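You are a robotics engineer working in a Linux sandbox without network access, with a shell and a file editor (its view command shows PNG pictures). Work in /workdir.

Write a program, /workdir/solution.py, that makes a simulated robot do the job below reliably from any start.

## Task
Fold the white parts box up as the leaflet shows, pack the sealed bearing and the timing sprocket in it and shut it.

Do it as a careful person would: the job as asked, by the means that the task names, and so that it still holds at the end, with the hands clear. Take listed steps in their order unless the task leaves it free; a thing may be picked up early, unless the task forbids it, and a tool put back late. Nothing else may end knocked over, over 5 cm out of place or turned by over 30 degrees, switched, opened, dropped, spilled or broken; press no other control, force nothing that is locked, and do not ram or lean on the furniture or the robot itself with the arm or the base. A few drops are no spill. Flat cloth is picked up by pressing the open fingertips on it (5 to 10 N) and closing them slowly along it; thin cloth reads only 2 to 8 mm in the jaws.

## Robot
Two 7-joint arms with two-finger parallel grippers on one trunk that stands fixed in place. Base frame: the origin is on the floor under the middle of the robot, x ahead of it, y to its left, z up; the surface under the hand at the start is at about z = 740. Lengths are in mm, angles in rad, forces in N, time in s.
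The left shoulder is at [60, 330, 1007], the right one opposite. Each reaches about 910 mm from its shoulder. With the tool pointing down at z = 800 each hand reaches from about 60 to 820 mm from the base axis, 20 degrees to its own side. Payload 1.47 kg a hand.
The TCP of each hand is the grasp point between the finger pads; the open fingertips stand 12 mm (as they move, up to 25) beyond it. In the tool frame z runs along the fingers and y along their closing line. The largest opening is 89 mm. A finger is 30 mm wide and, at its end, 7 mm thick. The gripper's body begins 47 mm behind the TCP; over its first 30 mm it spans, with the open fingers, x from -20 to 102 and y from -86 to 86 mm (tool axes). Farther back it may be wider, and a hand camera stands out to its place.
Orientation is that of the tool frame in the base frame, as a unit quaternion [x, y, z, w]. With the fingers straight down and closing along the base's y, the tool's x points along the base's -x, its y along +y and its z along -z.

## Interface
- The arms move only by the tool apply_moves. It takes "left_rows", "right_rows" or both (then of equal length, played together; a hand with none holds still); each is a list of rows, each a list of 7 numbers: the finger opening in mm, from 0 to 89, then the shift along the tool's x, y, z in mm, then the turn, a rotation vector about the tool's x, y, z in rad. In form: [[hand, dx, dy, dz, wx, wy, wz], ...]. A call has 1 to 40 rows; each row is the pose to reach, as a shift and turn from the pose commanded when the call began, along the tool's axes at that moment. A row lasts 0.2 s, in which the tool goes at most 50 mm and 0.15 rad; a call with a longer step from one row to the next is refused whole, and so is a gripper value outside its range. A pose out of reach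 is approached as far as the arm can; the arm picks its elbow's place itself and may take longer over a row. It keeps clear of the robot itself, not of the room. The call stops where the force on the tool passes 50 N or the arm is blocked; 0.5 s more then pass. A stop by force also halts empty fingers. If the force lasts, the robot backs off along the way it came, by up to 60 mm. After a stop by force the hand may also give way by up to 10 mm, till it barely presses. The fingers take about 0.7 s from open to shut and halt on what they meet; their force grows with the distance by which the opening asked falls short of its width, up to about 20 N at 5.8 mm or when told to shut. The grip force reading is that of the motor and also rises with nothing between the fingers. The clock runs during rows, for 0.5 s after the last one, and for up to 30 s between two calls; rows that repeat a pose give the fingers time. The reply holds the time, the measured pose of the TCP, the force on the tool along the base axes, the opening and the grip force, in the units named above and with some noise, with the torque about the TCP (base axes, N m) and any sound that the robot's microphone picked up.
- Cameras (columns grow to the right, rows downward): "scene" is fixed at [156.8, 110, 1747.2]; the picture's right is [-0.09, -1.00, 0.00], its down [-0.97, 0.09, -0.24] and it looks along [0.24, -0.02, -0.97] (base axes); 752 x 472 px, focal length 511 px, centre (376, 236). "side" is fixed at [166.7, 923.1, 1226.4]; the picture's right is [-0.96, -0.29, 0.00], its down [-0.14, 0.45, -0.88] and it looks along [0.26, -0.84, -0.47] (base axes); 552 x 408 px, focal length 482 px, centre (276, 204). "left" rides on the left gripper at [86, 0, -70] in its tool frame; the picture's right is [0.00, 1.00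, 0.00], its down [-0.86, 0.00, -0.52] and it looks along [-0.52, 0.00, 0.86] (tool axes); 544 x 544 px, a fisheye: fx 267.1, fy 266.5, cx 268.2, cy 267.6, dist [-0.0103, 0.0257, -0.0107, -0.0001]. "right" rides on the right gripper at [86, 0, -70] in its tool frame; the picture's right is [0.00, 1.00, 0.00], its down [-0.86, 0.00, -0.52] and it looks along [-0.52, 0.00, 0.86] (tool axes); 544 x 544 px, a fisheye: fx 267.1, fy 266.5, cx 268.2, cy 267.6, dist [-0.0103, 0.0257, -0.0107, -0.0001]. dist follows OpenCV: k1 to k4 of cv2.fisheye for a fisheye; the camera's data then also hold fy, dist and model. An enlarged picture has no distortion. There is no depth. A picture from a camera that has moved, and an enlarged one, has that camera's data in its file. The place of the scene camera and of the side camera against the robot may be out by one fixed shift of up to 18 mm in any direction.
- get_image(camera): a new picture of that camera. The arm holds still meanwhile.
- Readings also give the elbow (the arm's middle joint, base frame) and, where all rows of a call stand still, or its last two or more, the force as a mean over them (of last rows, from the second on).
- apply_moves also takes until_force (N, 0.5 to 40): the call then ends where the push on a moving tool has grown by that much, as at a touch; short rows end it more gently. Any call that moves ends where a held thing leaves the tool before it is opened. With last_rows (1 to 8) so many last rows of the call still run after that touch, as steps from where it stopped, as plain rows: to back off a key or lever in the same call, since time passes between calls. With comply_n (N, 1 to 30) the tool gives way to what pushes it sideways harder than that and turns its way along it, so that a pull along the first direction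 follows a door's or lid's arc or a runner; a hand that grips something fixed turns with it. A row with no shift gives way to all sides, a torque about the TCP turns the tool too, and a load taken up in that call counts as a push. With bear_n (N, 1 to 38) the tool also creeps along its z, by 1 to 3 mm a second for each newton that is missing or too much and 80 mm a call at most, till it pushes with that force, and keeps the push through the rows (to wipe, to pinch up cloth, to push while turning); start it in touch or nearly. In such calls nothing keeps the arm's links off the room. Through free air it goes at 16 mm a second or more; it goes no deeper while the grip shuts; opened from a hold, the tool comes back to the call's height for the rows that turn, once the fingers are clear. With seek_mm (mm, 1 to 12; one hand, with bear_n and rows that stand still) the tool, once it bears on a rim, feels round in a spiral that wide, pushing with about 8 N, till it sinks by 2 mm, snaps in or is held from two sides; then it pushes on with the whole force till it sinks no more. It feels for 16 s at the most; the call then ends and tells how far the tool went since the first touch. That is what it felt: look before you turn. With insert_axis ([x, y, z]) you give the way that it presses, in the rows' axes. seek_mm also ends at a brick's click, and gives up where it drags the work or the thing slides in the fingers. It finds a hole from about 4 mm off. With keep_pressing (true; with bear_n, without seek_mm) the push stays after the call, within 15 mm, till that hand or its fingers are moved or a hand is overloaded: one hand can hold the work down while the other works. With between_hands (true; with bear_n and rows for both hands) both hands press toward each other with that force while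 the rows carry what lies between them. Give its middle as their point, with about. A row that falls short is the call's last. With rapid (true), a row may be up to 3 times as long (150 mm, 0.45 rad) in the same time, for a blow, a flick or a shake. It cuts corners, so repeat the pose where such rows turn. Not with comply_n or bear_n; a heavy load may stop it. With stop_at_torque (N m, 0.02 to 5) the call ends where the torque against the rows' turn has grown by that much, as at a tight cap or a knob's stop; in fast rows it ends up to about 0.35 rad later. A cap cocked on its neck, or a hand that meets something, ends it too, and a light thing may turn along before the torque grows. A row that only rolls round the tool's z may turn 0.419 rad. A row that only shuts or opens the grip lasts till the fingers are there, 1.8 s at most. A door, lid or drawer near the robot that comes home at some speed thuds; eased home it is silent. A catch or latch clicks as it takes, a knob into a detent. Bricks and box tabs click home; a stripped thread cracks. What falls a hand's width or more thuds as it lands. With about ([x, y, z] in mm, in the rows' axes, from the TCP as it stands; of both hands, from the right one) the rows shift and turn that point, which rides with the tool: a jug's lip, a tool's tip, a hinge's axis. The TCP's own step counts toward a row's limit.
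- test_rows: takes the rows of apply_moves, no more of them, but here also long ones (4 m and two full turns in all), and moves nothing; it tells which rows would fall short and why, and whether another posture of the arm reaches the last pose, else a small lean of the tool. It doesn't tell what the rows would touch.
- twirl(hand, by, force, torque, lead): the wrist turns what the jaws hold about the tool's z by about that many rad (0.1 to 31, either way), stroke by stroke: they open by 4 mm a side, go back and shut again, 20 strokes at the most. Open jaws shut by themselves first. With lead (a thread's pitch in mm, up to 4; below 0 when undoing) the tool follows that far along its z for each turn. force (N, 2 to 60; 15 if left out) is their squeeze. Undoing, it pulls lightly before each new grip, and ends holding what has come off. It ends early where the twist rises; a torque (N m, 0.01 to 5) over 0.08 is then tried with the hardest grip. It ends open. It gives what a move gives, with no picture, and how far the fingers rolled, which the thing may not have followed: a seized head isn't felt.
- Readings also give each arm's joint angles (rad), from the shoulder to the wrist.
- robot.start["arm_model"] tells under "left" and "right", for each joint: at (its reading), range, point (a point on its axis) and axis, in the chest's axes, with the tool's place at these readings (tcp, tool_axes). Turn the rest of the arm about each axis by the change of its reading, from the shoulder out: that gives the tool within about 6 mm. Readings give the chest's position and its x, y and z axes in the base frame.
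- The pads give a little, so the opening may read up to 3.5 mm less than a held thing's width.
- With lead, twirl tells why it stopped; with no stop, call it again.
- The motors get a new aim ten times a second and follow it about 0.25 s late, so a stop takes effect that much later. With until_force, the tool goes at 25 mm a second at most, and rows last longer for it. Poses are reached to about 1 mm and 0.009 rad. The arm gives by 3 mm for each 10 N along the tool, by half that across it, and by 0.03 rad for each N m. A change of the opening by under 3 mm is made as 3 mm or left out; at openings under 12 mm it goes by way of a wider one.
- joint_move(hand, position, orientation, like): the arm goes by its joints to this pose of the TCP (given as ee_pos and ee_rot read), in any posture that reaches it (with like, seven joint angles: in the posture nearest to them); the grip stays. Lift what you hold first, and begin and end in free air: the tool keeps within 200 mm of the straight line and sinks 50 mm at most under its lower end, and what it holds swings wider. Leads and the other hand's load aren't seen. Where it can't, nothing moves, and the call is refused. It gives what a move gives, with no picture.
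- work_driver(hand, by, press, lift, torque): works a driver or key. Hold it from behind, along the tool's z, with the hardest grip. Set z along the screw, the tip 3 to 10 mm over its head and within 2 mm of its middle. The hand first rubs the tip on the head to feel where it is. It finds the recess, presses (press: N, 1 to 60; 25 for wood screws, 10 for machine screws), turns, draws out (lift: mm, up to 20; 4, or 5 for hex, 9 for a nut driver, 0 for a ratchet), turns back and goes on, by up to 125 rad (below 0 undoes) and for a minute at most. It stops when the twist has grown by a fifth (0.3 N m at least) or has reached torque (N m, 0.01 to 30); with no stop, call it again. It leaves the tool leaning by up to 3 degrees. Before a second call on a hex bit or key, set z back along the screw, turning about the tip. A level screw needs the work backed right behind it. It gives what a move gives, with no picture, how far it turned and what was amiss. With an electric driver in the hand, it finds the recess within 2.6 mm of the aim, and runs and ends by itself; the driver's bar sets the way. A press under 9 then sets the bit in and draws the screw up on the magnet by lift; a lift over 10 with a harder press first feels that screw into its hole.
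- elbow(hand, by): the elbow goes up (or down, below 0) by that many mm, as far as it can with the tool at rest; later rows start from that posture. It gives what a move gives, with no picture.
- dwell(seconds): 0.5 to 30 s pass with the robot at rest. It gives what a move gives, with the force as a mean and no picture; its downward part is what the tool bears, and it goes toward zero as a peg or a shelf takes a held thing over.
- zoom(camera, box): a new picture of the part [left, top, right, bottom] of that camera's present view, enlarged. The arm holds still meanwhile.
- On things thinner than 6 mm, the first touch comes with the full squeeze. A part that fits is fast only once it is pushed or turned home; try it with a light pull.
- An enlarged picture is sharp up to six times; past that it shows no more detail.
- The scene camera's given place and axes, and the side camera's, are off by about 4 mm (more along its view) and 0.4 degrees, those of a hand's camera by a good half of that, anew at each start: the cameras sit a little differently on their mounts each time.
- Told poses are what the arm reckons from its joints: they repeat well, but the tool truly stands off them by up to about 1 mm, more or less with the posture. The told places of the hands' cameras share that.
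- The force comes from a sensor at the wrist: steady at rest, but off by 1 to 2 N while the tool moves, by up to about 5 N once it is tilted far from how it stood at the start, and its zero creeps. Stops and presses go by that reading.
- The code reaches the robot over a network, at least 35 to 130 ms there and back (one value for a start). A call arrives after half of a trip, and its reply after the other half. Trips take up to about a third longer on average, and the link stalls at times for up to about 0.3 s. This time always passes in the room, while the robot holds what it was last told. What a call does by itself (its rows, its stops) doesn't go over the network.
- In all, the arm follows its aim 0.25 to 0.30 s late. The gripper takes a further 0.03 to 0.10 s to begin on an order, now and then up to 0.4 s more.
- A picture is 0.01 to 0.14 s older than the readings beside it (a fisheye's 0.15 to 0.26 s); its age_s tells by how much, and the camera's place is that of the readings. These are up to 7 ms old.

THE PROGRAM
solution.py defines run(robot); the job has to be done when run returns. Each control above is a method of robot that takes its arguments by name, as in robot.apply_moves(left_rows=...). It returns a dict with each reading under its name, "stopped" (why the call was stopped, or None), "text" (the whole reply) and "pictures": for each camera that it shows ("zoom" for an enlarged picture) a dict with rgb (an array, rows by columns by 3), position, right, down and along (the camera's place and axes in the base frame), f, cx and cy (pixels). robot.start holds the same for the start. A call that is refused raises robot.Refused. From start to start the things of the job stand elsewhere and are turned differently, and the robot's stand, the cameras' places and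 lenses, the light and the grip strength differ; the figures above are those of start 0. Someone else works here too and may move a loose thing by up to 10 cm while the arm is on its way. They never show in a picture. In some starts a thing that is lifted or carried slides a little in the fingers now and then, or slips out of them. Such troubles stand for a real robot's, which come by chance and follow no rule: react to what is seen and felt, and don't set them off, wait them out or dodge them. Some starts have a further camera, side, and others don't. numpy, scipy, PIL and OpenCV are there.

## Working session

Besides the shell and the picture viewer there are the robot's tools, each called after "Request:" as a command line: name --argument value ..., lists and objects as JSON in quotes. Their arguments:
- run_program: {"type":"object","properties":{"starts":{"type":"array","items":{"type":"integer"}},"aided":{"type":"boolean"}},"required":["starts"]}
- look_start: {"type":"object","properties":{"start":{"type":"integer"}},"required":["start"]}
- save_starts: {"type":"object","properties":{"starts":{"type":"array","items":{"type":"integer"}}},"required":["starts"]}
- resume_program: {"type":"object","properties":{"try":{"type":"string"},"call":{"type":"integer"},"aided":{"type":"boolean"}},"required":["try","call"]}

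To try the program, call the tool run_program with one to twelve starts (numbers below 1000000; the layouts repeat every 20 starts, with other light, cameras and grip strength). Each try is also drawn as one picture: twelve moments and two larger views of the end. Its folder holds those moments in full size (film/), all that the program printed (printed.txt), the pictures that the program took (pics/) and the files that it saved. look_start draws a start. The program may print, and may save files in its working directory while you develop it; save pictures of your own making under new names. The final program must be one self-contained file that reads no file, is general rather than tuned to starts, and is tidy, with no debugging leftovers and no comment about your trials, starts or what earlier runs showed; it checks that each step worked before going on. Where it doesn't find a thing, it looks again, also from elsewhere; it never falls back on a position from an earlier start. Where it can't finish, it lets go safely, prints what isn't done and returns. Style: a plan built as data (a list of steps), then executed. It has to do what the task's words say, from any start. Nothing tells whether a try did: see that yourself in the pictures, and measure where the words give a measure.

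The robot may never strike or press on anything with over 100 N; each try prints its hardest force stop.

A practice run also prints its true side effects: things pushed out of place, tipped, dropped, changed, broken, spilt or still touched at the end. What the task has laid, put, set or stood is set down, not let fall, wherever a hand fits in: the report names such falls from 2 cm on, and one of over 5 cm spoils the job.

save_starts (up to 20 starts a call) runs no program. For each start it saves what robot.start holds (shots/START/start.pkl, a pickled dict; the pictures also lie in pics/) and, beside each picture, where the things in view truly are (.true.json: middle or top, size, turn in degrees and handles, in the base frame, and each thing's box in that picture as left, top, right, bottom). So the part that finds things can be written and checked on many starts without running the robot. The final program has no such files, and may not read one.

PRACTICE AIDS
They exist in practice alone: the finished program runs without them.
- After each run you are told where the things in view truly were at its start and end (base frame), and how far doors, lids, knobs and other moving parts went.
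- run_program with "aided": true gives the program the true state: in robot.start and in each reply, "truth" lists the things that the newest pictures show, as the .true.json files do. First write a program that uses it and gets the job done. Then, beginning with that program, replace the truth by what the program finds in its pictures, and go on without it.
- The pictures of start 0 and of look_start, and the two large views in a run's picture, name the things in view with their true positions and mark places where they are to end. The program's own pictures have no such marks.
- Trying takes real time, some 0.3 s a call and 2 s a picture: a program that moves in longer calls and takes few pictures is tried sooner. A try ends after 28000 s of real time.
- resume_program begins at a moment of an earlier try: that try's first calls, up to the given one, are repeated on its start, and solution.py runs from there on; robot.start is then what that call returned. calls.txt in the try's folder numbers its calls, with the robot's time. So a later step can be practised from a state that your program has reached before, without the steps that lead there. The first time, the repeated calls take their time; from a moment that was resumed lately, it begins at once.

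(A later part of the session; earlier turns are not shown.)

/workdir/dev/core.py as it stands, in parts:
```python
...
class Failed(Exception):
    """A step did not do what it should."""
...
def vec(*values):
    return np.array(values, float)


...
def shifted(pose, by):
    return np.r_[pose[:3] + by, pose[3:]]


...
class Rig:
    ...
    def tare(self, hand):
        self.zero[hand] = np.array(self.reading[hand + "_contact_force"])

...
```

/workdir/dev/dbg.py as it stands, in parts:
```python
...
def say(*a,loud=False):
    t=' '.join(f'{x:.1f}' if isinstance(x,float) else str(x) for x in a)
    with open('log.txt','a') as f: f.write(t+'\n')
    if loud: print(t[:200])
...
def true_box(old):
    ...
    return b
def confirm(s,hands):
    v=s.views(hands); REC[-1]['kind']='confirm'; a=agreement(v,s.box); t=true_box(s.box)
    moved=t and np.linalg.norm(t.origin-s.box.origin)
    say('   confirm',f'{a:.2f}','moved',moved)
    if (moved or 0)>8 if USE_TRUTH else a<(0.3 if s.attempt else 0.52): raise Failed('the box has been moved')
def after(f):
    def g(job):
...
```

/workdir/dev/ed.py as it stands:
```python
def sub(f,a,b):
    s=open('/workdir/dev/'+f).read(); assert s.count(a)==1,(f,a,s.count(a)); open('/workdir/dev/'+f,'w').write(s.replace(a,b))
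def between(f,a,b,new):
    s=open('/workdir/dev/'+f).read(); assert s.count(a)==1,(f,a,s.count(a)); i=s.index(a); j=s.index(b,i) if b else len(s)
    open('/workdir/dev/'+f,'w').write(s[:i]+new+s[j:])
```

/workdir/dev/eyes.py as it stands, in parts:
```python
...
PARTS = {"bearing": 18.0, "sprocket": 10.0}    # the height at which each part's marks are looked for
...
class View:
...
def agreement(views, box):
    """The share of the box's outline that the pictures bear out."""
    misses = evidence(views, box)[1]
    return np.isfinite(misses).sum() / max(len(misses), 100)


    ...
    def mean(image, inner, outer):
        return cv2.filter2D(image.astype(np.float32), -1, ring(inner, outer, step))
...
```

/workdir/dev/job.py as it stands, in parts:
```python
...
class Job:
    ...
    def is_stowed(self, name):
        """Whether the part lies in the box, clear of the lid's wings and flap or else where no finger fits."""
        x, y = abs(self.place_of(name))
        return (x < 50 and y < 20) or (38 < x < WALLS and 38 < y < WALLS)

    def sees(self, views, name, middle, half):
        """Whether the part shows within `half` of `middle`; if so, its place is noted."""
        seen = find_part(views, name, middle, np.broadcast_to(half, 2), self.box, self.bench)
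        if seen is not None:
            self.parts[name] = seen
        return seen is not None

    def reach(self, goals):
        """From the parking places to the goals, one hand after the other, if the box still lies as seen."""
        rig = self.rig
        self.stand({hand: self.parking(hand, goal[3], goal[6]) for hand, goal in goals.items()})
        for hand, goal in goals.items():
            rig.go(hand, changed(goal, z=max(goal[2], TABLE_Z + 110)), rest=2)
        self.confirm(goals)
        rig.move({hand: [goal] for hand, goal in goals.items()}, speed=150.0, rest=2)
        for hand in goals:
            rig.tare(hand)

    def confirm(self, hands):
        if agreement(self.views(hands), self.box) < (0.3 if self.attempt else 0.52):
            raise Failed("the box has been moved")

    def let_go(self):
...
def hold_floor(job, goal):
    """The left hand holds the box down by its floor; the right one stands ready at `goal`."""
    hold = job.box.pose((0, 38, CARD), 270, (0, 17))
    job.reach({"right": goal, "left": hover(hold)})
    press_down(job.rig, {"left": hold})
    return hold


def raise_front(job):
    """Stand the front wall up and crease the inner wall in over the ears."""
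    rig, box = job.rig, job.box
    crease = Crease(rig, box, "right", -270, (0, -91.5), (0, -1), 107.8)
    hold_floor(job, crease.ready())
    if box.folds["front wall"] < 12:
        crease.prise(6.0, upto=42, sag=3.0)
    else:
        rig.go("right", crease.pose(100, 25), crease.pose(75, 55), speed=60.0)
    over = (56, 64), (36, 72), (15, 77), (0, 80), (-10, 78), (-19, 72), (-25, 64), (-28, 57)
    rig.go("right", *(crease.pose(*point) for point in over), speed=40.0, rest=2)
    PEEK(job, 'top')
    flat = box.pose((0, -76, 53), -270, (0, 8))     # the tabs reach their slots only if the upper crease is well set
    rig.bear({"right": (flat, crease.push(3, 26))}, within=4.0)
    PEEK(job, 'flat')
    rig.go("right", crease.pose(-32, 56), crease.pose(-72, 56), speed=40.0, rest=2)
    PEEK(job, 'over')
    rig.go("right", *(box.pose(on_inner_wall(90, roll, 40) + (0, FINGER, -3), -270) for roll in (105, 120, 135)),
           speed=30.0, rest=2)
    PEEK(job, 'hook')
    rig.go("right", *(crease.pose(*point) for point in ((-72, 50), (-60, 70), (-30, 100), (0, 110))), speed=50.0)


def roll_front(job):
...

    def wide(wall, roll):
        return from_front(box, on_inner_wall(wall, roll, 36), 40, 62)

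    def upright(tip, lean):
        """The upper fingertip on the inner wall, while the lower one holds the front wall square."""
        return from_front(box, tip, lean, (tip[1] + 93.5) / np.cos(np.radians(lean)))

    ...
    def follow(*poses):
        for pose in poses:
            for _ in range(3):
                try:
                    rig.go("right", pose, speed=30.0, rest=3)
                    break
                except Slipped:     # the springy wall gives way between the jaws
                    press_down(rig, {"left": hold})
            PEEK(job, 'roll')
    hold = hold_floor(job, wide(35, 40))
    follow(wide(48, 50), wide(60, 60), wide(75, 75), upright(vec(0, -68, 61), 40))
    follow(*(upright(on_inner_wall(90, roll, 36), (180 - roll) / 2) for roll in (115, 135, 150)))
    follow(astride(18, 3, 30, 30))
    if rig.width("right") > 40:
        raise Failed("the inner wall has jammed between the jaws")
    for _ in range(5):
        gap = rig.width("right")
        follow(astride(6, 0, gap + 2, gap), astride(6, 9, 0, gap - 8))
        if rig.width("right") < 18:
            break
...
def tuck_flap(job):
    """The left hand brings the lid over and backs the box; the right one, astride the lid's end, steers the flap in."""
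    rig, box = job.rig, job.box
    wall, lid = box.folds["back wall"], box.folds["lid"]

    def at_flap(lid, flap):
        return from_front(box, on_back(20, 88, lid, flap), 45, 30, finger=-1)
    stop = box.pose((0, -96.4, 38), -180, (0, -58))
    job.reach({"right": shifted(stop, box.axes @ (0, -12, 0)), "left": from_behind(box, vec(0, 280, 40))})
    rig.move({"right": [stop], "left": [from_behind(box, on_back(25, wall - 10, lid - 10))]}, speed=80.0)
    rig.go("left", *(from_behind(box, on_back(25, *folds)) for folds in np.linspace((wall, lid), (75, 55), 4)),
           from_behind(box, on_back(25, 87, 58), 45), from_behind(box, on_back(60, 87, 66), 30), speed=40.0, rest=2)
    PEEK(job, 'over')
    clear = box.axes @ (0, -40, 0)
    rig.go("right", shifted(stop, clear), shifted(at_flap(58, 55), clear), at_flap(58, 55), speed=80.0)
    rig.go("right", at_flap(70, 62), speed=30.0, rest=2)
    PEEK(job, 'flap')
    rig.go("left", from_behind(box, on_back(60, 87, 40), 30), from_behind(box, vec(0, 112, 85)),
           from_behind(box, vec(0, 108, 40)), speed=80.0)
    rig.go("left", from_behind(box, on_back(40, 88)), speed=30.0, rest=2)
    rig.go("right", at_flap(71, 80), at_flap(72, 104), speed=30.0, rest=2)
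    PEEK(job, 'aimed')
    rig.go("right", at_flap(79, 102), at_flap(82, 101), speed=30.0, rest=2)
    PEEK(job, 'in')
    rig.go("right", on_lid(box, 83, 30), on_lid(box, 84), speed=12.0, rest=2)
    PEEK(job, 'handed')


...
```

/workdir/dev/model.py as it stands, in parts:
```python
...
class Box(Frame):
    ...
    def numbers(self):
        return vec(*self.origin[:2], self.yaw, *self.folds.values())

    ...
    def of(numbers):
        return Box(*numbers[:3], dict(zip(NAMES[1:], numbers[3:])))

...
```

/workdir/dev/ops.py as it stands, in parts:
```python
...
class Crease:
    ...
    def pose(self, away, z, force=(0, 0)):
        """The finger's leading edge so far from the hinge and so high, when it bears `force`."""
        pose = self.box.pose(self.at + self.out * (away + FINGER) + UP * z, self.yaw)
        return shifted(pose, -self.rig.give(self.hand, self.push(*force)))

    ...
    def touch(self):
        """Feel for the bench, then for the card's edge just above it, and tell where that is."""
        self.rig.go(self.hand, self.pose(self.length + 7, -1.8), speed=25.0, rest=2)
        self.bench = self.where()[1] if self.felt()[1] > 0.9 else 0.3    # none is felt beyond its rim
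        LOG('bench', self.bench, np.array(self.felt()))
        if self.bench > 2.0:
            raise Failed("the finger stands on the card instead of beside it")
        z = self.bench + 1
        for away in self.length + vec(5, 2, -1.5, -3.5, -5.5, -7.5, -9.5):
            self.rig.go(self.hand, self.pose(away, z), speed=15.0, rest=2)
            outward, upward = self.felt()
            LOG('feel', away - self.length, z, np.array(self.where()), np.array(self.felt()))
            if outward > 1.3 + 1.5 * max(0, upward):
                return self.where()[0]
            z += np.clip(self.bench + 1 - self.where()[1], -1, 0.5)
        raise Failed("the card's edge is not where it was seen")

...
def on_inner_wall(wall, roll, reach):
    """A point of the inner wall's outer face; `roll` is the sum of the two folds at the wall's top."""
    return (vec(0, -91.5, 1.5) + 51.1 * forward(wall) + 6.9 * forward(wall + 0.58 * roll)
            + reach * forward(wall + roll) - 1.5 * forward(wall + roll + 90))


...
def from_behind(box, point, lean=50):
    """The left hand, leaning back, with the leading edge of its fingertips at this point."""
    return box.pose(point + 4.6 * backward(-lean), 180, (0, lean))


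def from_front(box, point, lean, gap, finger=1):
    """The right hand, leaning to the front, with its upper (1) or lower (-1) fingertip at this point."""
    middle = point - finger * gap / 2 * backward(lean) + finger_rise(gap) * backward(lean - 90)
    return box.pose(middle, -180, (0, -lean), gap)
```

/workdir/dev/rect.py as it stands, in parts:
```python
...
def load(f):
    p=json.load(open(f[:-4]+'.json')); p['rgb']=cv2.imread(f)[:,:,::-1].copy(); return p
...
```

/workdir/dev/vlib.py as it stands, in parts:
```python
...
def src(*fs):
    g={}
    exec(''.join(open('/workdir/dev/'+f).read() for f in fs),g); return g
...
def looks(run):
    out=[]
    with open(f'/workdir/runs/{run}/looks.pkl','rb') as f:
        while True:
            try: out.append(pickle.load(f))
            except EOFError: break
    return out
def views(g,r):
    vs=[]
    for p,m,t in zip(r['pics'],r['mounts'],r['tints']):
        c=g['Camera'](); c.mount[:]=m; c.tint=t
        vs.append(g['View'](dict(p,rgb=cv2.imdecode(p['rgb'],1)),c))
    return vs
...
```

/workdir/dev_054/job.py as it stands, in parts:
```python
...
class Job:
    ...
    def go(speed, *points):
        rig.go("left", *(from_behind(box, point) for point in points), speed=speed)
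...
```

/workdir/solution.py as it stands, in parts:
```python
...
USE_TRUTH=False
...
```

```bash
cd /workdir/dev; cat > /tmp/conf.py <<'E'
import sys,glob; sys.path.insert(0,'/workdir/dev')
from vlib import *
g=src('core.py','model.py','eyes.py'); g['SCORES']={}
Box=g['Box']; rng=np.random.default_rng(0)
for d in sorted(glob.glob('/workdir/runs/079_*'))+sorted(glob.glob('/workdir/runs/074_*')):
    run=d.split('/')[-1]
    for r in looks(run):
        if r['kind']=='confirm' and r['step']=='shut the lid':
            vs=views(g,r); b=Box.of(r['box'])
            o,m=g['evidence'](vs,b); o2,m2=g['evidence'](vs,b,2.4)
            per={g['NAMES'][k][:9]:f"{np.isfinite(m[o==k]).sum()}/{(o==k).sum()}" for k in np.unique(o)}
            f=g['refine'](vs,b,(4,2.5,2),('back wall','lid','flap'))
            sh=[]
            for dist in (8,15,30,60):
                a=[]
                for ang in np.arange(8)*np.pi/4:
                    n=b.numbers().copy(); n[:2]+=dist*np.array([np.cos(ang),np.sin(ang)]); a.append(g['agreement'](vs,Box.of(n)))
                sh.append(max(a))
            print(run,f"{g['agreement'](vs,b):.2f} wide {np.isfinite(m2).mean():.2f} refit {g['agreement'](vs,f):.2f}",(f.numbers()-b.numbers())[:3].round(1),'shifted',np.array(sh),per if len(sys.argv)>1 else '')
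E
python3 /tmp/conf.py x | cut -c1-330 | head -8; python3 /tmp/conf.py
```

```text
079_start82 0.64 wide 0.67 refit 0.64 [-0.1  0.8 -0.1] shifted [0.4  0.35 0.33 0.37] {'near side': '3/8', 'far side': '64/65', 'near back': '9/16', 'far back ': '2/2', 'front wal': '40/40', 'wall top': '4/5', 'back wall': '36/37', 'lid': '35/65', 'near wing': '14/30', 'far wing': '52/87', 'flap': '31/100'}
079_start89 0.47 wide 0.63 refit 0.63 [-0.   0.8 -0. ] shifted [0.45 0.3  0.3  0.33] {'near side': '3/9', 'far side': '57/65', 'near back': '13/16', 'far back ': '2/2', 'front wal': '40/40', 'wall top': '4/4', 'back wall': '8/37', 'lid': '2/37', 'near wing': '11/30', 'far wing': '36/88', 'flap': '22/96'}
079_start89 0.50 wide 0.61 refit 0.65 [-0.1  0.6  0. ] shifted [0.48 0.34 0.32 0.31] {'near side': '3/9', 'far side': '65/65', 'near back': '14/16', 'far back ': '2/2', 'front wal': '40/40', 'wall top': '3/3', 'back wall': '9/37', 'lid': '3/37', 'near wing': '9/30', 'far wing': '40/87', 'flap': '24/95'}
079_start90 0.39 wide 0.52 refit 0.63 [ 1.1 -0.8 -0.1] shifted [0.39 0.26 0.28 0.33] {'near side': '2/8', 'far side': '39/65', 'near back': '12/16', 'far back ': '2/2', 'front wal': '40/40', 'wall top': '5/6', 'back wall': '7/37', 'lid': '1/64', 'near wing': '9/30', 'far wing': '43/87', 'flap': '18/99'}
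079_start90 0.42 wide 0.53 refit 0.64 [ 1.  -0.9 -0.1] shifted [0.41 0.29 0.29 0.35] {'near side': '2/9', 'far side': '41/65', 'near back': '12/16', 'far back ': '2/2', 'front wal': '40/40', 'wall top': '5/5', 'back wall': '7/37', 'lid': '1/64', 'near wing': '13/30', 'far wing': '44/88', 'flap': '23/100'}
079_start91 0.52 wide 0.62 refit 0.65 [-0.5  2.2 -0.1] shifted [0.39 0.29 0.27 0.29] {'near side': '0/9', 'far side': '61/65', 'near back': '10/16', 'far back ': '2/2', 'front wal': '21/41', 'wall top': '1/2', 'back wall': '32/37', 'lid': '30/38', 'near wing': '12/30', 'far wing': '31/87', 'flap': '23/99'}
079_start92 0.56 wide 0.68 refit 0.69 [-0.1  1.5 -0.1] shifted [0.47 0.37 0.33 0.35] {'near side': '5/8', 'far side': '65/65', 'near back': '14/16', 'far back ': '2/2', 'front wal': '41/41', 'wall top': '4/5', 'back wall': '10/37', 'lid': '11/62', 'near wing': '15/29', 'far wing': '54/86', 'flap': '30/101'}
079_start93 0.51 wide 0.55 refit 0.55 [-0.9  2.  -0.1] shifted [0.34 0.29 0.27 0.28] {'near side': '0/8', 'far side': '67/67', 'near back': '2/16', 'far back ': '2/4', 'front wal': '27/40', 'wall top': '4/5', 'back wall': '37/37', 'lid': '31/37', 'near wing': '0/29', 'far wing': '35/87', 'flap': '14/99'}
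079_start82 0.64 wide 0.67 refit 0.64 [-0.1  0.8 -0.1] shifted [0.4  0.35 0.33 0.37] 
079_start89 0.47 wide 0.63 refit 0.63 [-0.   0.8 -0. ] shifted [0.45 0.3  0.3  0.33] 
079_start89 0.50 wide 0.61 refit 0.65 [-0.1  0.6  0. ] shifted [0.48 0.34 0.32 0.31] 
079_start90 0.39 wide 0.52 refit 0.63 [ 1.1 -0.8 -0.1] shifted [0.39 0.26 0.28 0.33] 
079_start90 0.42 wide 0.53 refit 0.64 [ 1.  -0.9 -0.1] shifted [0.41 0.29 0.29 0.35] 
079_start91 0.52 wide 0.62 refit 0.65 [-0.5  2.2 -0.1] shifted [0.39 0.29 0.27 0.29] 
079_start92 0.56 wide 0.68 refit 0.69 [-0.1  1.5 -0.1] shifted [0.47 0.37 0.33 0.35] 
079_start93 0.51 wide 0.55 refit 0.55 [-0.9  2.  -0.1] shifted [0.34 0.29 0.27 0.28] 
079_start93 0.43 wide 0.54 refit 0.55 [-0.9  2.  -0.1] shifted [0.4  0.27 0.26 0.28] 
079_start94 0.60 wide 0.63 refit 0.61 [-0.7  1.4 -0.3] shifted [0.36 0.32 0.29 0.19] 
079_start95 0.63 wide 0.69 refit 0.69 [-1.2  0.5 -0.1] shifted [0.46 0.39 0.37 0.34] 
079_start96 0.45 wide 0.59 refit 0.58 [-0.2  1.5 -0. ] shifted [0.42 0.3  0.29 0.3 ] 
079_start96 0.43 wide 0.46 refit 0.41 [-0.5  1.3  0.1] shifted [0.33 0.33 0.32 0.27] 
079_start97 0.60 wide 0.62 refit 0.61 [-0.4  0.7 -0. ] shifted [0.34 0.28 0.26 0.3 ] 
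079_start99 0.48 wide 0.62 refit 0.58 [-0.2  1.6 -0.1] shifted [0.42 0.3  0.3  0.33] 
079_start99 0.44 wide 0.62 refit 0.58 [ 0.   1.5 -0. ] shifted [0.41 0.29 0.29 0.33] 
074_start73 0.54 wide 0.62 refit 0.61 [-0.6  2.2 -0.1] shifted [0.35 0.29 0.26 0.3 ] 
074_start76 0.52 wide 0.67 refit 0.69 [0.5 1.6 0. ] shifted [0.45 0.32 0.31 0.34] 
074_start76 0.51 wide 0.63 refit 0.68 [0.5 1.4 0. ] shifted [0.44 0.34 0.3  0.34] 
074_start78 0.63 wide 0.64 refit 0.62 [-0.1  0.6 -0.1] shifted [0.35 0.31 0.3  0.26] 
074_start81 0.68 wide 0.72 refit 0.68 [-0.4  0.3 -0.1] shifted [0.46 0.41 0.42 0.39] 
074_start83 0.57 wide 0.66 refit 0.65 [-0.  2.  0.] shifted [0.45 0.35 0.33 0.35] 
074_start84 0.66 wide 0.69 refit 0.67 [-0.3  0.8 -0.1] shifted [0.37 0.32 0.31 0.34] 
074_start85 0.64 wide 0.68 refit 0.66 [ 0.2  1.4 -0. ] shifted [0.4  0.35 0.33 0.33] 
074_start86 0.72 wide 0.75 refit 0.71 [-0.1  0.2 -0.2] shifted [0.47 0.39 0.37 0.39] 
074_start87 0.57 wide 0.63 refit 0.61 [ 0.6  0.9 -0.1] shifted [0.36 0.3  0.27 0.33] 
074_start88 0.58 wide 0.64 refit 0.62 [0.6 1.1 0.1] shifted [0.36 0.31 0.28 0.32] 
```

```bash
cd /workdir/runs; python3 - <<'E'
import pickle,glob,numpy as np
for d in sorted(glob.glob('0[67]*_start*')):
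    if d[:3] not in ('061','067','074','079'): continue
    R=[]
    try:
        with open(d+'/looks.pkl','rb') as f:
            while True:
                try: r=pickle.load(f); r.pop('pics'); R.append(r)
                except EOFError: break
    except FileNotFoundError: continue
    last={}; ev=[]
    for r in R:
        for k,p in r['parts'].items():
            p=np.array(p)
            if k in last and np.linalg.norm(p-last[k])>15 and not (k in r['step'] and r['kind']=='look'):
                ev.append(f"{k}@{r['step'][:22]}/{r['kind']} t={r['t']:.0f} {(p-last[k]).round()}")
            last[k]=p
        if r['true'] is not None:
            p=r['true'][:2]
            if 'box' in last and np.linalg.norm(p-last['box'])>11 and 'slide' not in r['step']:
                ev.append(f"box@{r['step'][:22]}/{r['kind']} t={r['t']:.0f} {(p-last['box']).round()}")
            last['box']=p
    if ev: print(d,'; '.join(ev))
E
```

```text
067_start73 bearing@shut the lid/look t=1092 [-27.  63.   0.]; box@shut the lid/look t=1092 [-13.  -1.]
067_start78 box@fold the far front ear/look t=352 [ -2. -18.]
074_start78 box@fold the far side/look t=269 [-10. -15.]
074_start80 box@roll the inner wall do/look t=677 [-92. -77.]
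074_start84 box@roll the inner wall do/look t=498 [ 12. -15.]
079_start80 box@roll the inner wall do/look t=604 [ -4. -16.]
079_start90 bearing@raise the front wall/look t=531 [ 68. -55.   0.]; bearing@shut the lid/look t=1153 [-24.  54.   0.]
079_start92 bearing@slide the blank to a f/look t=88 [ 21. -19.   0.]; box@roll the inner wall do/look t=564 [  3. -14.]
079_start93 bearing@shut the lid/look t=1092 [-34.  50.   0.]; sprocket@shut the lid/look t=1092 [  6. -16.  11.]; box@shut the lid/look t=1092 [-21.   1.]
079_start95 box@roll the inner wall do/look t=559 [  5. -14.]
```

```bash
cd /workdir/dev; ./lg 079_start95 'roll the inner' 'slide the lid' | grep -v bear; ./lg 079_start92 'roll the inner' 'slide the lid' | grep -v bear;  ./lg 079_start90 'fold the far back ear' 'roll the' | grep -v 'bear \|feel'
```

```text
== roll the inner wall down till its tabs click t=531 call=298
 confirm 0.87 moved 1.5
 true [449.8 4.4 0. ] F=51 T=54 I=14 b[146.2 -220.4 9. ] s[65.2 -285.4 10. ] tilt 0
 seen [450.1 2.7 0.1] F=53 T=39 I=32 W-=1 agree 0.96
 VISION ERR [0.4 -1.7 0.1] {'T': -15, 'I': 18}
 parts b[145.5 -218.9] s[65.1 -285.3] []
 confirm 0.95 moved 1.8
 roll | L [-0.8 38.5 7.8] F[3.4 -2.1 21.2] w0 R [-0.4 -144.8 59.2] F[0. 0. 0.] w62 |
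 roll | L [-0.9 38.5 7.8] F[3.2 -2.1 21.5] w0 R [-0.1 -121.2 62.2] F[0.2 -0.1 -0.1] w62 |
 roll | L [-1. 38.6 7.8] F[3.1 -2.1 21.6] w0 R [0.4 -92.2 53.5] F[-0.1 -0.4 0.4] w62 |
 roll | L [-1. 38.6 7.8] F[3.2 -1.8 21.8] w0 R [0.1 -81.5 51.1] F[1.6 -1.5 1.6] w33 |
 roll | L [-1.1 38.6 7.8] F[3.2 -1.9 21.4] w0 R [0.9 -71.7 28.9] F[0.4 -0.6 3.1] w50 |
 roll | L [-1.1 38.6 7.8] F[3.1 -1.8 21.7] w0 R [-0. -74.4 24.6] F[0.1 1.8 3.4] w38 |
 roll | L [-1.1 38.7 7.8] F[3. -1.7 21.5] w0 R [0.3 -77.7 21.5] F[-0.5 1.8 4.6] w28 |
 roll | L [-1.1 38.7 7.8] F[3. -1.6 21.8] w0 R [-0.1 -77.1 19.6] F[-0.7 1.3 2.9] w29 |
 roll | L [-1.3 38.4 7.9] F[2.7 -1.9 21.8] w0 R [-0.1 -77.8 7.3] F[-0.7 3.4 2. ] w32 |
 roll | L [-1.3 38.6 7.9] F[3. -1.4 21.8] w0 R [0. -83.3 7.5] F[-1.1 1. 4.6] w15 |
 roll | L [-1.4 38.5 7.9] F[2.8 -1.7 21.8] w0 R [0.1 -86.3 7.2] F[-0.5 4.8 3.5] w9 |
 roll | L [-1.4 38.5 7.9] F[2.5 -1.3 21.8] w0 R [0.3 -87. 5.2] F[-0.2 1. -0.2] w14 |
 roll | L [-1.4 38.6 7.9] F[2.6 -1.4 22. ] w0 R [0. -86.9 15.5] F[-0.2 1.1 -0.5] w14 |
 roll | L [-1.5 38.6 7.9] F[2.7 -1.4 22.2] w0 R [-0.2 -86.3 15.8] F[-0.2 3.6 -0.3] w10 |
 MSG heard: click, click
 roll | L [-1.5 38.6 7.9] F[3.2 -1.6 20.7] w0 R [-0.1 -86.2 15.6] F[-10.7 -2.6 24.8] w10 |
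 above | L [-1.6 38.7 7.9] F[2.3 -1.1 22.1] w0 R [0.2 -88.4 66.4] F[0. 0. 0.] w0 |
 pressed | L [-1.6 38.7 7.9] F[2.2 -1.2 22. ] w0 R [-2. -89. 54.6] F[1.8 1.1 5. ] w0 |
 pressed | L [-1.7 38.7 7.9] F[2.5 -1.6 21.9] w0 R [-1.9 -89.2 54. ] F[0.7 1.6 13.6] w0 |
 pressed | L [-1.7 38.7 7.9] F[2.6 -1.5 21.9] w0 R [-2. -89.2 53.6] F[4.3 2.6 19.4] w0 |
 pressed | L [-1.8 38.7 7.9] F[2.6 -1.3 21.9] w0 R [-2.2 -89.3 53.5] F[4.1 3.5 27.5] w0 |
 true [447.3 5.6 0.4] F=89 T=90 I=89 b[147. -222.7 9. ] s[65.5 -287.1 10. ] tilt 0
 seen [447.9 4.5 0.3] F=90 T=84 I=87 W-=1 agree 0.99
 VISION ERR [0.5 -1.2 -0.1] {'T': -6}
 parts b[146.8 -221.4] s[66.2 -287.4] []
== slide the lid within easy reach t=640 call=368
== roll the inner wall down till its tabs click t=534 call=288
 confirm 0.90 moved 1.0
 true [508. 4.1 -0.7] F=51 T=53 I=14 b[150.6 -218.4 9. ] s[-69.8 -273. 10. ] tilt 0
 seen [508.6 3.2 -0.9] F=54 T=37 I=31 B=1 W-=1 agree 0.97
 VISION ERR [0.6 -0.9 -0.2] {'T': -16, 'I': 17}
 parts b[150.8 -216.8] s[-66.8 -268. ] []
 confirm 0.91 moved 1.2
 roll | L [0.3 38. 7.2] F[3.1 -1.9 22. ] w0 R [-0.2 -145.3 59.1] F[0.2 -0.5 -0.1] w62 |
 roll | L [0.2 38.1 7.2] F[3.1 -2. 22.1] w0 R [-0.2 -120.8 61.7] F[0.1 -0.3 0. ] w62 |
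 roll | L [0.2 38.1 7.2] F[2.8 -2. 22.3] w0 R [-0.6 -91.7 53.8] F[0.1 -0.4 0.2] w62 |
 roll | L [0. 38.1 7.2] F[2.8 -1.7 22.1] w0 R [0.1 -81. 51.3] F[0.9 -2.3 1.5] w34 |
 roll | L [0. 38.2 7.2] F[2.8 -1.9 22.3] w0 R [-0.1 -71.2 28.5] F[0.1 -0.6 2.5] w50 |
 roll | L [-0.1 38.2 7.2] F[2.6 -1.8 22.2] w0 R [-0. -74.8 24.2] F[0.2 0.7 3.2] w38 |
 roll | L [-0.1 38.2 7.2] F[2.7 -1.9 22.4] w0 R [-0.2 -78.6 21.3] F[-0.9 -0.3 4.7] w28 |
 roll | L [-0. 38.2 7.2] F[2.5 -1.5 22.3] w0 R [-0.7 -76.9 18.9] F[-1.3 -0.1 2.2] w30 |
 roll | L [-0.1 38.2 7.2] F[2.7 -1.7 22. ] w0 R [-0.3 -76.9 6.7] F[-0. 2.9 -0.9] w33 |
 roll | L [-0.2 38.5 7.2] F[2. -1. 22.5] w0 R [-0.4 -84.2 6.4] F[-1.9 -2.7 1.5] w15 |
 roll | L [-0.4 38.4 7.4] F[2.1 -1.3 22.4] w0 R [-0.4 -87.1 6.2] F[-2.4 1.1 1.4] w9 |
 roll | L [-0.4 38.4 7.4] F[2.2 -1.2 22.9] w0 R [-0.7 -86.8 5.1] F[-0.4 -0.1 -0.6] w14 |
 roll | L [-0.4 38.4 7.4] F[2. -1. 22.9] w0 R [-0.7 -86.8 15.1] F[-0.2 -0.1 -1. ] w14 |
 roll | L [-0.4 38.4 7.4] F[1.8 -1.2 22.8] w0 R [-0.8 -87. 15. ] F[0.2 -0.1 -1. ] w9 |
 MSG heard: click, click
 roll | L [-0.4 38.5 7.4] F[3. -1.4 22. ] w0 R [-0.8 -86.9 15. ] F[-11.7 -4.7 22.3] w9 |
 above | L [-0.5 38.5 7.4] F[1.8 -0.9 22.7] w0 R [-0.5 -87.6 66. ] F[0. 0. 0.] w0 |
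 pressed | L [-0.6 38.5 7.4] F[1.6 -0.7 23. ] w0 R [-2.1 -89.2 55.3] F[1.2 0.7 6.7] w0 |
 pressed | L [-0.6 38.5 7.4] F[1.9 -0.9 22.9] w0 R [-2.2 -88.7 54.6] F[1.5 0.9 14.8] w0 |
 pressed | L [-0.7 38.5 7.4] F[1.9 -1.2 22.8] w0 R [-2.2 -88.9 54.3] F[2.3 2.3 21. ] w0 |
 pressed | L [-0.8 38.5 7.4] F[1.9 -1.2 22.8] w0 R [-2.2 -88.8 53.9] F[5. 1.4 29.8] w0 |
 true [506.8 5.1 -0.7] F=89 T=91 I=88 B?1 b[151.8 -219.3 9. ] s[-68.5 -274. 10. ] tilt 0
 seen [507.2 4.5 -0.7] F=90 T=87 I=91 B=1 W-=1 agree 1.00
 parts b[151.3 -218.7] s[-68.3 -268.6] []
== slide the lid within easy reach t=647 call=358
== fold the far back ear t=412 call=227
 confirm 0.85 moved 0.8
 true [489.4 -1.4 4. ] b[-55.4 -298.4 9. ] s[161.5 -279.5 10. ] tilt 0
 seen [489.8 -0.6 4.3] agree 0.98
 parts b[-56.3 -295.8] s[159.4 -280.3] []
== raise the front wall t=454 call=247
 confirm 0.95 moved 1.0
 bench 0.1 [0.2 2.8]
 touch [107.8 2.2] [3.4 0.1]
 seat [107.5 0.2] [4.8 2.4]
 bite [106.5 0.3] [5. 2.1]
 seat [106.4 0.5] [3.5 2.2]
 bite [105.7 0.5] [5.3 3.4]
 prise -2.1 [72.8 69.5] [4.9 2.2]
 top | L [-1.7 40.6 7.9] F[0.9 1. 24.3] w0 R [0.6 -74.9 60. ] F[0.7 -0.3 3.9] w0 |
 flat | L [-1.8 40.6 7.9] F[1.2 0.8 24.2] w0 R [-1.5 -74.1 51.7] F[2.7 -0.9 22.9] w0 |
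 over | L [-1.8 40.6 7.9] F[0.8 0.9 24.7] w0 R [0.4 -33.2 56.4] F[-1. 0.2 1.7] w0 |
 hook | L [-1.8 40.6 7.9] F[0.6 1. 24.5] w0 R [0.8 -39.1 25.4] F[-0.3 1.3 3.1] w0 |
 true [486.7 1.6 4. ] F=49 T=53 I=17 b[11.2 -361.2 9. ] s[164. -282.7 10. ] tilt 0
 seen [487.4 1.8 4.1] F=50 T=42 I=28 agree 0.93
 VISION ERR [0.7 0.2 0.1] {'T': -11, 'I': 11}
 parts b[10.4 -357.2] s[162.9 -282.1] []
== roll the inner wall down till its tabs click t=531 call=287
```

```bash
cd /workdir/dev; cat > /tmp/conf2.py <<'E'
import sys,glob; sys.path.insert(0,'/workdir/dev')
from vlib import *
g=src('core.py','model.py','eyes.py'); g['SCORES']={}
Box=g['Box']
class B:
    inside=None
    def read(s,l,p): return np.full(p.shape[:-1],50.)
for d in sorted(glob.glob('/workdir/runs/079_*'))+sorted(glob.glob('/workdir/runs/074_*')):
    run=d.split('/')[-1]; L=looks(run)
    for i,r in enumerate(L):
        if r['kind']=='confirm' and r['step']=='shut the lid' and L[i-1]['step']!='shut the lid':
            vs=views(g,r); b=Box.of(r['box']); p=L[i-1]; pv=views(g,p)[:1]
            out=[]
            for n in ('bearing','sprocket'):
                s=g['find_part'](pv,n,b.origin[:2],np.array([66,66]),b,B()); out.append((None if s is None else (s-p['parts'][n][:2]).round(1),round(float(g['SCORES'][n][0]),2)))
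            def sh(v,dist):
                a=[]
                for ang in np.arange(8)*np.pi/4:
                    n=b.numbers().copy(); n[:2]+=dist*np.array([np.cos(ang),np.sin(ang)]); a.append(g['agreement'](v,Box.of(n)))
                return max(a)
            print(run,[f"{g['agreement']([v],b):.2f}" for v in vs],f"R shifted {sh(vs[1:],12):.2f} parkedL {g['agreement'](pv,b):.2f} shifted {sh(pv,12):.2f}",out)
E
python3 /tmp/conf2.py
```

```text
079_start82 ['0.59', '0.71'] R shifted 0.36 parkedL 0.91 shifted 0.73 [(array([-0.8, -0.8]), 0.96), (array([-0.3, -1.5]), 0.92)]
079_start89 ['0.53', '0.36'] R shifted 0.32 parkedL 0.99 shifted 0.65 [(array([-0. ,  0.6]), 0.82), (array([0.8, 1.5]), 0.96)]
079_start90 ['0.44', '0.32'] R shifted 0.59 parkedL 0.95 shifted 0.63 [(array([ 0.1, -0.5]), 1.06), (array([2.3, 0.3]), 0.93)]
079_start91 ['0.40', '0.74'] R shifted 0.32 parkedL 0.99 shifted 0.72 [(array([-0.3, -0.2]), 1.04), (array([0.2, 1.4]), 0.94)]
079_start92 ['0.63', '0.45'] R shifted 0.34 parkedL 0.95 shifted 0.67 [(array([ 0.6, -2.5]), 1.16), (array([ 2.4, -1.2]), 0.93)]
079_start93 ['0.35', '0.78'] R shifted 0.34 parkedL 0.97 shifted 0.68 [(array([0.3, 0.6]), 0.84), (array([2.2, 0.4]), 0.98)]
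079_start94 ['0.50', '0.74'] R shifted 0.38 parkedL 0.98 shifted 0.57 [(array([-0.9, -0.8]), 0.92), (array([1.1, 0.7]), 0.63)]
079_start95 ['0.65', '0.60'] R shifted 0.30 parkedL 1.00 shifted 0.69 [(array([-0.2, -2.4]), 0.98), (array([ 2.2, -3.9]), 0.91)]
079_start96 ['0.45', '0.44'] R shifted 0.35 parkedL 0.99 shifted 0.69 [(array([0.1, 0.2]), 0.99), (array([1.6, 1.4]), 0.95)]
079_start97 ['0.48', '0.78'] R shifted 0.36 parkedL 0.99 shifted 0.62 [(array([-0.3, -0.2]), 0.9), (array([1.8, 0.6]), 0.94)]
079_start99 ['0.46', '0.52'] R shifted 0.34 parkedL 0.92 shifted 0.65 [(array([-1.4, -2.1]), 0.99), (array([ 0.1, -1.7]), 0.95)]
074_start73 ['0.43', '0.73'] R shifted 0.35 parkedL 0.95 shifted 0.72 [(array([-0.4, -0.7]), 0.91), (array([ 0.2, -0.1]), 0.93)]
074_start76 ['0.55', '0.46'] R shifted 0.36 parkedL 0.96 shifted 0.68 [(array([ 0.1, -3.5]), 1.03), (array([ 1.2, -5.2]), 0.9)]
074_start78 ['0.56', '0.73'] R shifted 0.34 parkedL 0.98 shifted 0.72 [(array([ 0.3, -0.5]), 0.99), (array([0.5, 1.4]), 0.99)]
074_start81 ['0.64', '0.72'] R shifted 0.36 parkedL 1.00 shifted 0.60 [(array([-0.6,  0.8]), 0.73), (array([ 1. , -1.1]), 0.88)]
074_start83 ['0.53', '0.63'] R shifted 0.34 parkedL 1.00 shifted 0.68 [(array([ 0.6, -2.6]), 0.98), (array([ 0.9, -2.3]), 0.92)]
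074_start84 ['0.54', '0.84'] R shifted 0.37 parkedL 0.99 shifted 0.71 [(array([-0.4, -0.6]), 1.09), (array([ 1.1, -1.5]), 0.94)]
074_start85 ['0.58', '0.74'] R shifted 0.34 parkedL 1.00 shifted 0.69 [(array([-0., -2.]), 0.89), (array([ 0.5, -4.8]), 0.93)]
074_start86 ['0.67', '0.80'] R shifted 0.34 parkedL 0.99 shifted 0.67 [(array([-1. , -1.1]), 0.96), (array([0.6, 0.9]), 0.83)]
074_start87 ['0.52', '0.67'] R shifted 0.34 parkedL 0.90 shifted 0.57 [(array([-1., -1.]), 0.95), (array([0. , 0.8]), 0.97)]
074_start88 ['0.53', '0.69'] R shifted 0.33 parkedL 0.94 shifted 0.66 [(array([ 0.7, -1.6]), 0.86), (array([2.2, 1. ]), 0.93)]
```

```bash
cd /workdir/dev; ./lg 079_start80 'raise the front' 'XXX' | grep -v 'bear \|feel' | sed -E 's/L \[[^]]*\] F\[[^]]*\] w0 //' | head -60; ./lg 079_start94 'roll the inner' 'slide the lid' | grep -v 'bear \|feel' | sed -E 's/L \[[^]]*\] F\[[^]]*\] w0 //' | head -30
```

```text
== raise the front wall t=451 call=256
 confirm 0.98 moved 0.5
 bench -0.5 [-0.1 2.7]
 touch [105.9 0.6] [2.9 -0.3]
 seat [105.8 -0.6] [4.7 1.9]
 bite [105.7 -0.6] [5.4 1.9]
 seat [105.3 -0.4] [3.1 1.7]
 bite [104.9 -0.4] [5.4 1.8]
 prise -2.9 [71.4 68.5] [4.7 1.9]
 top | R [0.1 -74.4 59.7] F[-1.8 -0.5 5.1] w0 |
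 flat | R [-1.5 -74.4 51. ] F[3.6 -0.7 23.4] w0 |
 over | R [0.5 -32.6 56.6] F[0.7 -0.1 1.1] w0 |
 hook | R [0.1 -38.5 25.6] F[0.9 2.8 1.9] w0 |
 true [457.8 15.8 2.9] F=46 T=46 I=29 b[52.7 -287.9 9. ] s[-201.7 -189.9 10. ] tilt 0
 seen [457.1 15.2 3. ] F=46 T=44 I=32 W+=1 agree 0.92
 parts b[51.9 -287.6] s[-203.6 -190.2] []
== roll the inner wall down till its tabs click t=524 call=296
 confirm 0.92 moved 1.1
 roll | R [0.3 -145.2 59.3] F[0.2 0.5 -0.5] w62 |
 roll | R [0.2 -120.9 61.4] F[0.3 -0. 0.3] w62 |
 roll | R [-0.1 -92.1 53.2] F[0.3 -0.4 0.6] w62 |
 roll | R [0.2 -86.3 49.4] F[-1.1 -8.6 1.3] w57 |
 roll | R [1. -75.9 28.2] F[-1.6 -7.7 4.6] w53 |
 roll | R [1. -75.7 24.4] F[0.2 -1.6 3.9] w50 |
 roll | R [0.7 -75.6 22.8] F[0.1 2.4 4.5] w48 |
 roll | R [0.7 -77.5 19.6] F[1.9 -1. 3. ] w48 |
TROUBLE roll the inner wall down till its tabs click : the inner wall has jammed between the jaws
 true [457.1 18.8 3.3] F=46 T=31 I=58 b[51.1 -291.2 9. ] s[-202.5 -191.3 10. ] tilt 0
 seen [456.8 18.2 3.1] F=44 T=45 I=48 W+=1 agree 0.90
 VISION ERR [-0.3 -0.6 -0.3] {'T': 14, 'I': -11}
 parts b[51.7 -290.9] s[-203.2 -192.6] []
 confirm 0.87 moved 0.7
 true [453.3 3.1 1.1] F=46 T=31 I=58 b[66.4 -273.5 9. ] s[-190.9 -183.5 10. ] tilt 0
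 seen [452.7 2.8 1.2] F=43 T=45 I=48 W+=1 agree 0.88
 VISION ERR [-0.6 -0.4 0.1] {'T': 14, 'I': -11}
 parts b[65.5 -273.7] s[-192.4 -184.4] []
 confirm 0.82 moved 0.7
 roll | R [-0.2 -144.6 59.2] F[-0.4 0. 0.6] w62 |
 roll | R [0.2 -120.8 61.8] F[0.1 0.2 -0.3] w62 |
 roll | R [-0.3 -92. 53.5] F[-0.5 -0.7 -0.6] w62 |
 roll | R [0.7 -86.8 53.3] F[-5.4 -12.1 11.1] w51 |
 roll | R [1.5 -73. 28.3] F[-0.9 -2.9 2. ] w50 |
 roll | R [1.7 -73.7 24.8] F[0.4 -0. 3.7] w45 |
 roll | R [1.9 -74. 22.2] F[-0.6 5.4 4.2] w46 |
 roll | R [1.1 -75.5 18.2] F[0.6 2.5 0.7] w49 |
TROUBLE roll the inner wall down till its tabs click : the inner wall has jammed between the jaws
 true [452.8 7.9 1.1] F=46 T=11 I=65 b[66.8 -278.2 9. ] s[-190.5 -188.2 10. ] tilt 0
 seen [452. 7.4 1. ] F=41 T=39 I=43 W+=1 agree 0.87
 VISION ERR [-0.8 -0.5 -0.1] {'F': -5, 'T': 28, 'I': -22}
 parts b[67.1 -278.1] s[-190.8 -189. ] []
 confirm 0.83 moved 0.9
 roll | R [-0.4 -145. 59.1] F[-0. -0.4 0.2] w62 |
 roll | R [0.1 -121.2 61.8] F[-0.1 0.1 0. ] w62 |
 roll | R [-0.4 -92.2 53.6] F[0.6 -0.4 -0.3] w62 |
 roll | R [0.8 -87.9 53.8] F[-4.8 -12. 10.9] w50 |
 roll | R [-0.1 -73.9 26.1] F[-1.1 -3.8 -0.3] w50 |
 roll | R [-0.5 -79.1 21.6] F[-2.4 -6.7 0.7] w45 |
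 roll | R [-0.3 -80.4 19.4] F[-2.5 -3.1 2.3] w45 |
 roll | R [-0.4 -78.3 17.9] F[-0.8 -2.6 0.3] w45 |
TROUBLE roll the inner wall down till its tabs click : the inner wall has jammed between the jaws
== roll the inner wall down till its tabs click t=481 call=270
 confirm 0.93 moved 1.1
 roll | R [0.3 -145.3 58.8] F[0.1 -0.3 -0.1] w62 |
 roll | R [-0.3 -121.5 62.2] F[-0.2 -0.1 -0.2] w62 |
 roll | R [0.1 -92.6 53.8] F[0.4 -0.5 0.5] w62 |
 roll | R [0.4 -82.1 50.6] F[0.1 -2.9 1.7] w34 |
 roll | R [0.6 -71.7 27.4] F[0.7 1.3 1.9] w50 |
 roll | R [0.2 -75.6 22.6] F[0.5 1. 1.8] w38 |
 roll | R [0.2 -79.1 20. ] F[0.1 1.9 1.9] w30 |
 roll | R [-0.2 -77.7 18.8] F[0. 0.9 2.2] w30 |
 roll | R [-0.9 -77.6 6.5] F[-1.2 2.1 0.3] w33 |
 roll | R [-0.3 -84.2 5.6] F[-3. -3.5 6.2] w15 |
 roll | R [-0.5 -86.9 5.3] F[-2.3 0.2 0.2] w9 |
 roll | R [0.5 -87.2 5.3] F[0.2 -0.1 -0.5] w14 |
 roll | R [0.5 -87. 15.3] F[0.2 -0.2 -0.4] w14 |
 roll | R [0.5 -86.9 15.2] F[0.9 0.7 -0.4] w9 |
 roll | R [0.5 -86.7 14.8] F[-8.4 -6.1 27.5] w9 |
 above | R [-0.3 -88.1 66.8] F[0. 0. 0.] w0 |
 MSG heard: click, click
 pressed | R [-1.5 -89.1 55.2] F[-0.3 0.9 7. ] w0 |
 pressed | R [-1.6 -89.1 55. ] F[0.4 1.1 13.8] w0 |
 pressed | R [-1.9 -88.8 54.4] F[3.8 4.1 19. ] w0 |
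 pressed | R [-1.9 -89. 54. ] F[3.2 3.7 27.7] w0 |
 true [346.4 16.4 1.8] F=89 T=87 I=92 b[-60.7 -298.7 9. ] s[143.3 -302. 10. ] tilt 0
 seen [345.4 15.4 1.4] F=89 T=89 I=91 agree 0.95
 parts b[-58.1 -297.3] s[143.9 -303. ] []
== slide the lid within easy reach t=562 call=321
```

```bash
cd /workdir/runs; for d in 074_* 079_*; do echo -n "$d "; sed -n '/== raise the front wall/,/== roll/p' $d/log.txt | grep ' true' | tail -1 | grep -o 'S-.*I=[0-9]*'; echo; done | grep .; sed -n '/== roll/,$p' 079_start80/log.txt | grep ' true' | grep -o 'S-.*I=[0-9]*'
```

```text
074_start73 S-=86 S+=85 Ef-=89 Ef+=89 Eb-=90 Eb+?88 F=50 T=51 I=15
074_start76 S-=86 S+=86 Ef-=89 Ef+=88 Eb-=89 Eb+?89 F=49 T=51 I=15
074_start78 S-=86 S+=85 Ef-=88 Ef+=88 Eb-=90 Eb+?89 F=50 T=50 I=16
074_start80 S-=86 S+=85 Ef-=88 Ef+=89 Eb-=90 Eb+?87 F=50 T=36 I=32
074_start81 S-=87 S+=85 Ef-=89 Ef+=88 Eb-=89 Eb+?88 F=49 T=51 I=15
074_start82 
074_start83 S-=86 S+=85 Ef-=89 Ef+=88 Eb-=90 Eb+?89 F=49 T=51 I=15
074_start84 S-=86 S+=85 Ef-=89 Ef+=88 Eb-=90 Eb+?88 F=49 T=51 I=15
074_start85 S-=86 S+=85 Ef-=89 Ef+=88 Eb-=90 Eb+?88 F=50 T=51 I=15
074_start86 S-=86 S+=85 Ef-=89 Ef+=89 Eb-=90 Eb+?88 F=50 T=48 I=18
074_start87 S-=87 S+=85 Ef-=89 Ef+=88 Eb-=90 Eb+?87 F=50 T=51 I=15
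074_start88 S-=86 S+=85 Ef-=89 Ef+=88 Eb-=89 Eb+?88 F=49 T=50 I=14
079_start80 S-=86 S+?84 Ef-=88 Ef+=88 Eb-=90 Eb+?86 F=46 T=46 I=29
079_start82 S-=86 S+=85 Ef-=88 Ef+=88 Eb-=90 Eb+?89 F=46 T=47 I=25
079_start89 S-=87 S+=86 Ef-=88 Ef+=88 Eb-=89 Eb+?88 F=46 T=46 I=25
079_start90 S-=86 S+=85 Ef-=88 Ef+=88 Eb-=89 Eb+?90 F=49 T=53 I=17
079_start91 S-=87 S+=85 Ef-=89 Ef+=88 Eb-=89 Eb+?88 F=52 T=54 I=14
079_start92 S-=86 S+=86 Ef-=89 Ef+=88 Eb-=90 Eb+?89 F=52 T=53 I=14
079_start93 S-=86 S+=85 Ef-=88 Ef+=87 Eb-=89 Eb+?88 F=46 T=46 I=28
079_start94 S-=86 S+=85 Ef-=88 Ef+=88 Eb-?87 Eb+?87 F=46 T=46 I=31
079_start95 S-=86 S+=86 Ef-=88 Ef+=88 Eb-=90 Eb+?87 F=52 T=54 I=14
079_start96 S-=86 S+=85 Ef-=89 Ef+=88 Eb-=90 Eb+?88 F=52 T=54 I=14
079_start97 S-=86 S+=85 Ef-=89 Ef+=88 Eb-=89 Eb+?89 F=48 T=52 I=16
079_start99 S-=86 S+=85 Ef-=88 Ef+=88 Eb-=90 Eb+?88 F=52 T=54 I=14
S-=86 S+?89 Ef-=89 Ef+=90 Eb-=90 Eb+?86 F=46 T=31 I=58
S-=85 S+=84 Ef-=89 Ef+=90 Eb-=90 Eb+?85 F=46 T=31 I=58
S-=86 S+=85 Ef-=89 Ef+=90 Eb-=90 Eb+?85 F=46 T=11 I=65
S-=85 S+=85 Ef-=89 Ef+=90 Eb-=90 Eb+?85 F=46 T=2 I=65
S-=85 S+=84 Ef-=89 Ef+=90 Eb-=90 Eb+?85 F=46 T=3 I=65
S-=85 S+=84 Ef-=89 Ef+=90 Eb-=90 Eb+?85 F=46 T=2 I=65
```

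```bash
cd /workdir/dev; cp -r ../dev ../dev_079 2>/dev/null; python3 - <<'E'
from ed import *
sub('ops.py','''        self.rig.go(self.hand, self.pose(self.length + 7, -1.8), speed=25.0, rest=2)
''','''        self.rig.go(self.hand, *(self.pose(self.length + 7, z) for z in np.linspace(2.4, -1.8, 7)), speed=25.0, rest=2)
''')
sub('job.py','''    over = (56, 64), (36, 72), (15, 77), (0, 80), (-10, 78), (-19, 72), (-25, 64), (-28, 57)
''','''    over = (60, 72), (44, 61), (28, 63), (14, 68), (0, 72), (-9, 71), (-17, 68), (-25, 63), (-30, 57)
''')
sub('job.py','''    def wide(wall, roll):
        return from_front(box, on_inner_wall(wall, roll, 36), 40, 62)

''','')
sub('job.py','''    hold = hold_floor(job, wide(35, 40))
    follow(wide(48, 50), wide(60, 60), wide(75, 75), upright(vec(0, -68, 61), 40))
''','''    start, *rising = (from_front(box, vec(0, y, z), 40, 33) for y, z in ((-152, 48), (-110, 56), (-68, 61)))
    hold = hold_floor(job, start)
    follow(*rising)
''')
sub('job.py','''    def reach(self, goals):
        """From the parking places to the goals, one hand after the other, if the box still lies as seen."""
''','''    def reach(self, goals, eyes=None):
        """From the parking places to the goals, one hand after the other, if the box still lies as seen."""
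''')
sub('job.py','''        self.confirm(goals)
''','''        self.confirm(eyes or goals)
''')
sub('job.py','''    def confirm(self, hands):
        if agreement(self.views(hands), self.box) < (0.3 if self.attempt else 0.52):
            raise Failed("the box has been moved")
''','''    def confirm(self, hands, least=0.52, parts=()):
        """Give up the attempt unless the box still lies as seen, with these parts stowed in it."""
        views = self.views(hands)
        if agreement(views, self.box) < least * (0.58 if self.attempt else 1):
            raise Failed("the box has been moved")
        for name in parts:
            if self.sees(views, name, self.box.origin[:2], 66) and not self.is_stowed(name):
                raise Failed(f"the {name} has been moved")
''')
sub('job.py','''    stop = box.pose((0, -96.4, 38), -180, (0, -58))
    job.reach({"right": shifted(stop, box.axes @ (0, -12, 0)), "left": from_behind(box, vec(0, 280, 40))})
''','''    stop = box.pose((0, -96.4, 38), -180, (0, -58))
    job.reach({"right": shifted(stop, box.axes @ (0, -12, 0))}, eyes=["left"])
    job.confirm(["left"], 0.75, PARTS)
    rig.go("left", *(from_behind(box, vec(0, 280, z)) for z in (110, 40)), speed=150.0, rest=2)
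    rig.tare("left")
''')
sub('dbg.py','''def confirm(s,hands):
    v=s.views(hands); REC[-1]['kind']='confirm'; a=agreement(v,s.box); t=true_box(s.box)
    moved=t and np.linalg.norm(t.origin-s.box.origin)
    say('   confirm',f'{a:.2f}','moved',moved)
    if (moved or 0)>8 if USE_TRUTH else a<(0.3 if s.attempt else 0.52): raise Failed('the box has been moved')
''','''def confirm(s,hands,*more):
    v=s.views(hands); REC[-1]['kind']='confirm'; a=agreement(v,s.box); t=true_box(s.box)
    moved=t and np.linalg.norm(t.origin-s.box.origin)
    say('   confirm',f'{a:.2f}','moved',moved)
    s.views=lambda hands: v
    try: _confirm(s,hands,*more)
    finally: del s.views
''')
E
grep -n "from_behind" ops.py; sed -n '/^def from_behind/,/^$/p' ops.py; ./mk "PEEKS=False" "HOLD=True"; python3 mock.py 8 | tail -8
```

```text
165:def from_behind(box, point, lean=50):
def from_behind(box, point, lean=50):
    """The left hand, leaning back, with the leading edge of its fingertips at this point."""
    return box.pose(point + 4.6 * backward(-lean), 180, (0, lean))

TROUBLE fold the back wall : the card's edge slid off the finger
Traceback (most recent call last):
  File "/workdir/dev/mock.py", line 45, in <module>
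    r=Robot(); S.run(r)
               ~~~~~^^^
  File "/workdir/solution.py", line 1578, in run
    _run(robot)
    ~~~~^^^^^^^
  File "/workdir/solution.py", line 1459, in run
    carry_out(job, step)
    ~~~~~~~~~^^^^^^^^^^^
  File "/workdir/solution.py", line 1448, in carry_out
    if tried(job, step.act, job, *step.args) and not step.done:
       ~~~~~^^^^^^^^^^^^^^^^^^^^^^^^^^^^^^^^
  File "/workdir/solution.py", line 1428, in tried
    action(*args)
    ~~~~~~^^^^^^^
  File "/workdir/solution.py", line 1354, in shut_lid
    tuck_flap(job)
    ~~~~~~~~~^^^^^
  File "/workdir/solution.py", line 1329, in tuck_flap
    job.confirm(["left"], 0.75, PARTS)
    ~~~~~~~~~~~^^^^^^^^^^^^^^^^^^^^^^^
TypeError: <lambda>() takes 2 positional arguments but 4 were given
```

```bash
cd /workdir/dev; grep -n confirm mock.py; sed -i -E 's/(confirm *= *lambda [a-z]+, ?[a-z]+)/\1,*a/' mock.py; grep -n confirm mock.py; python3 mock.py 8 | tail -8
```

```text
28:S.Crease.felt=lambda s:(5,0); S.Job.confirm=lambda s,h:None; S.is_holding=lambda r:True; S.Rig.bear=lambda s,w,**k:(s.move({h:[p] for h,(p,f) in w.items()},speed=20,rest=2),setattr(s,'clicks',s.clicks+(s.force('right')[0]==0 and 'roll' in S.CUR['step'])),0)[2]
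28:S.Crease.felt=lambda s:(5,0); S.Job.confirm=lambda s,h,*a:None; S.is_holding=lambda r:True; S.Rig.bear=lambda s,w,**k:(s.move({h:[p] for h,(p,f) in w.items()},speed=20,rest=2),setattr(s,'clicks',s.clicks+(s.force('right')[0]==0 and 'roll' in S.CUR['step'])),0)[2]
TROUBLE fold the back wall : the card's edge slid off the finger
The box is folded, packed and shut.
909.8000000000018 480 49
```

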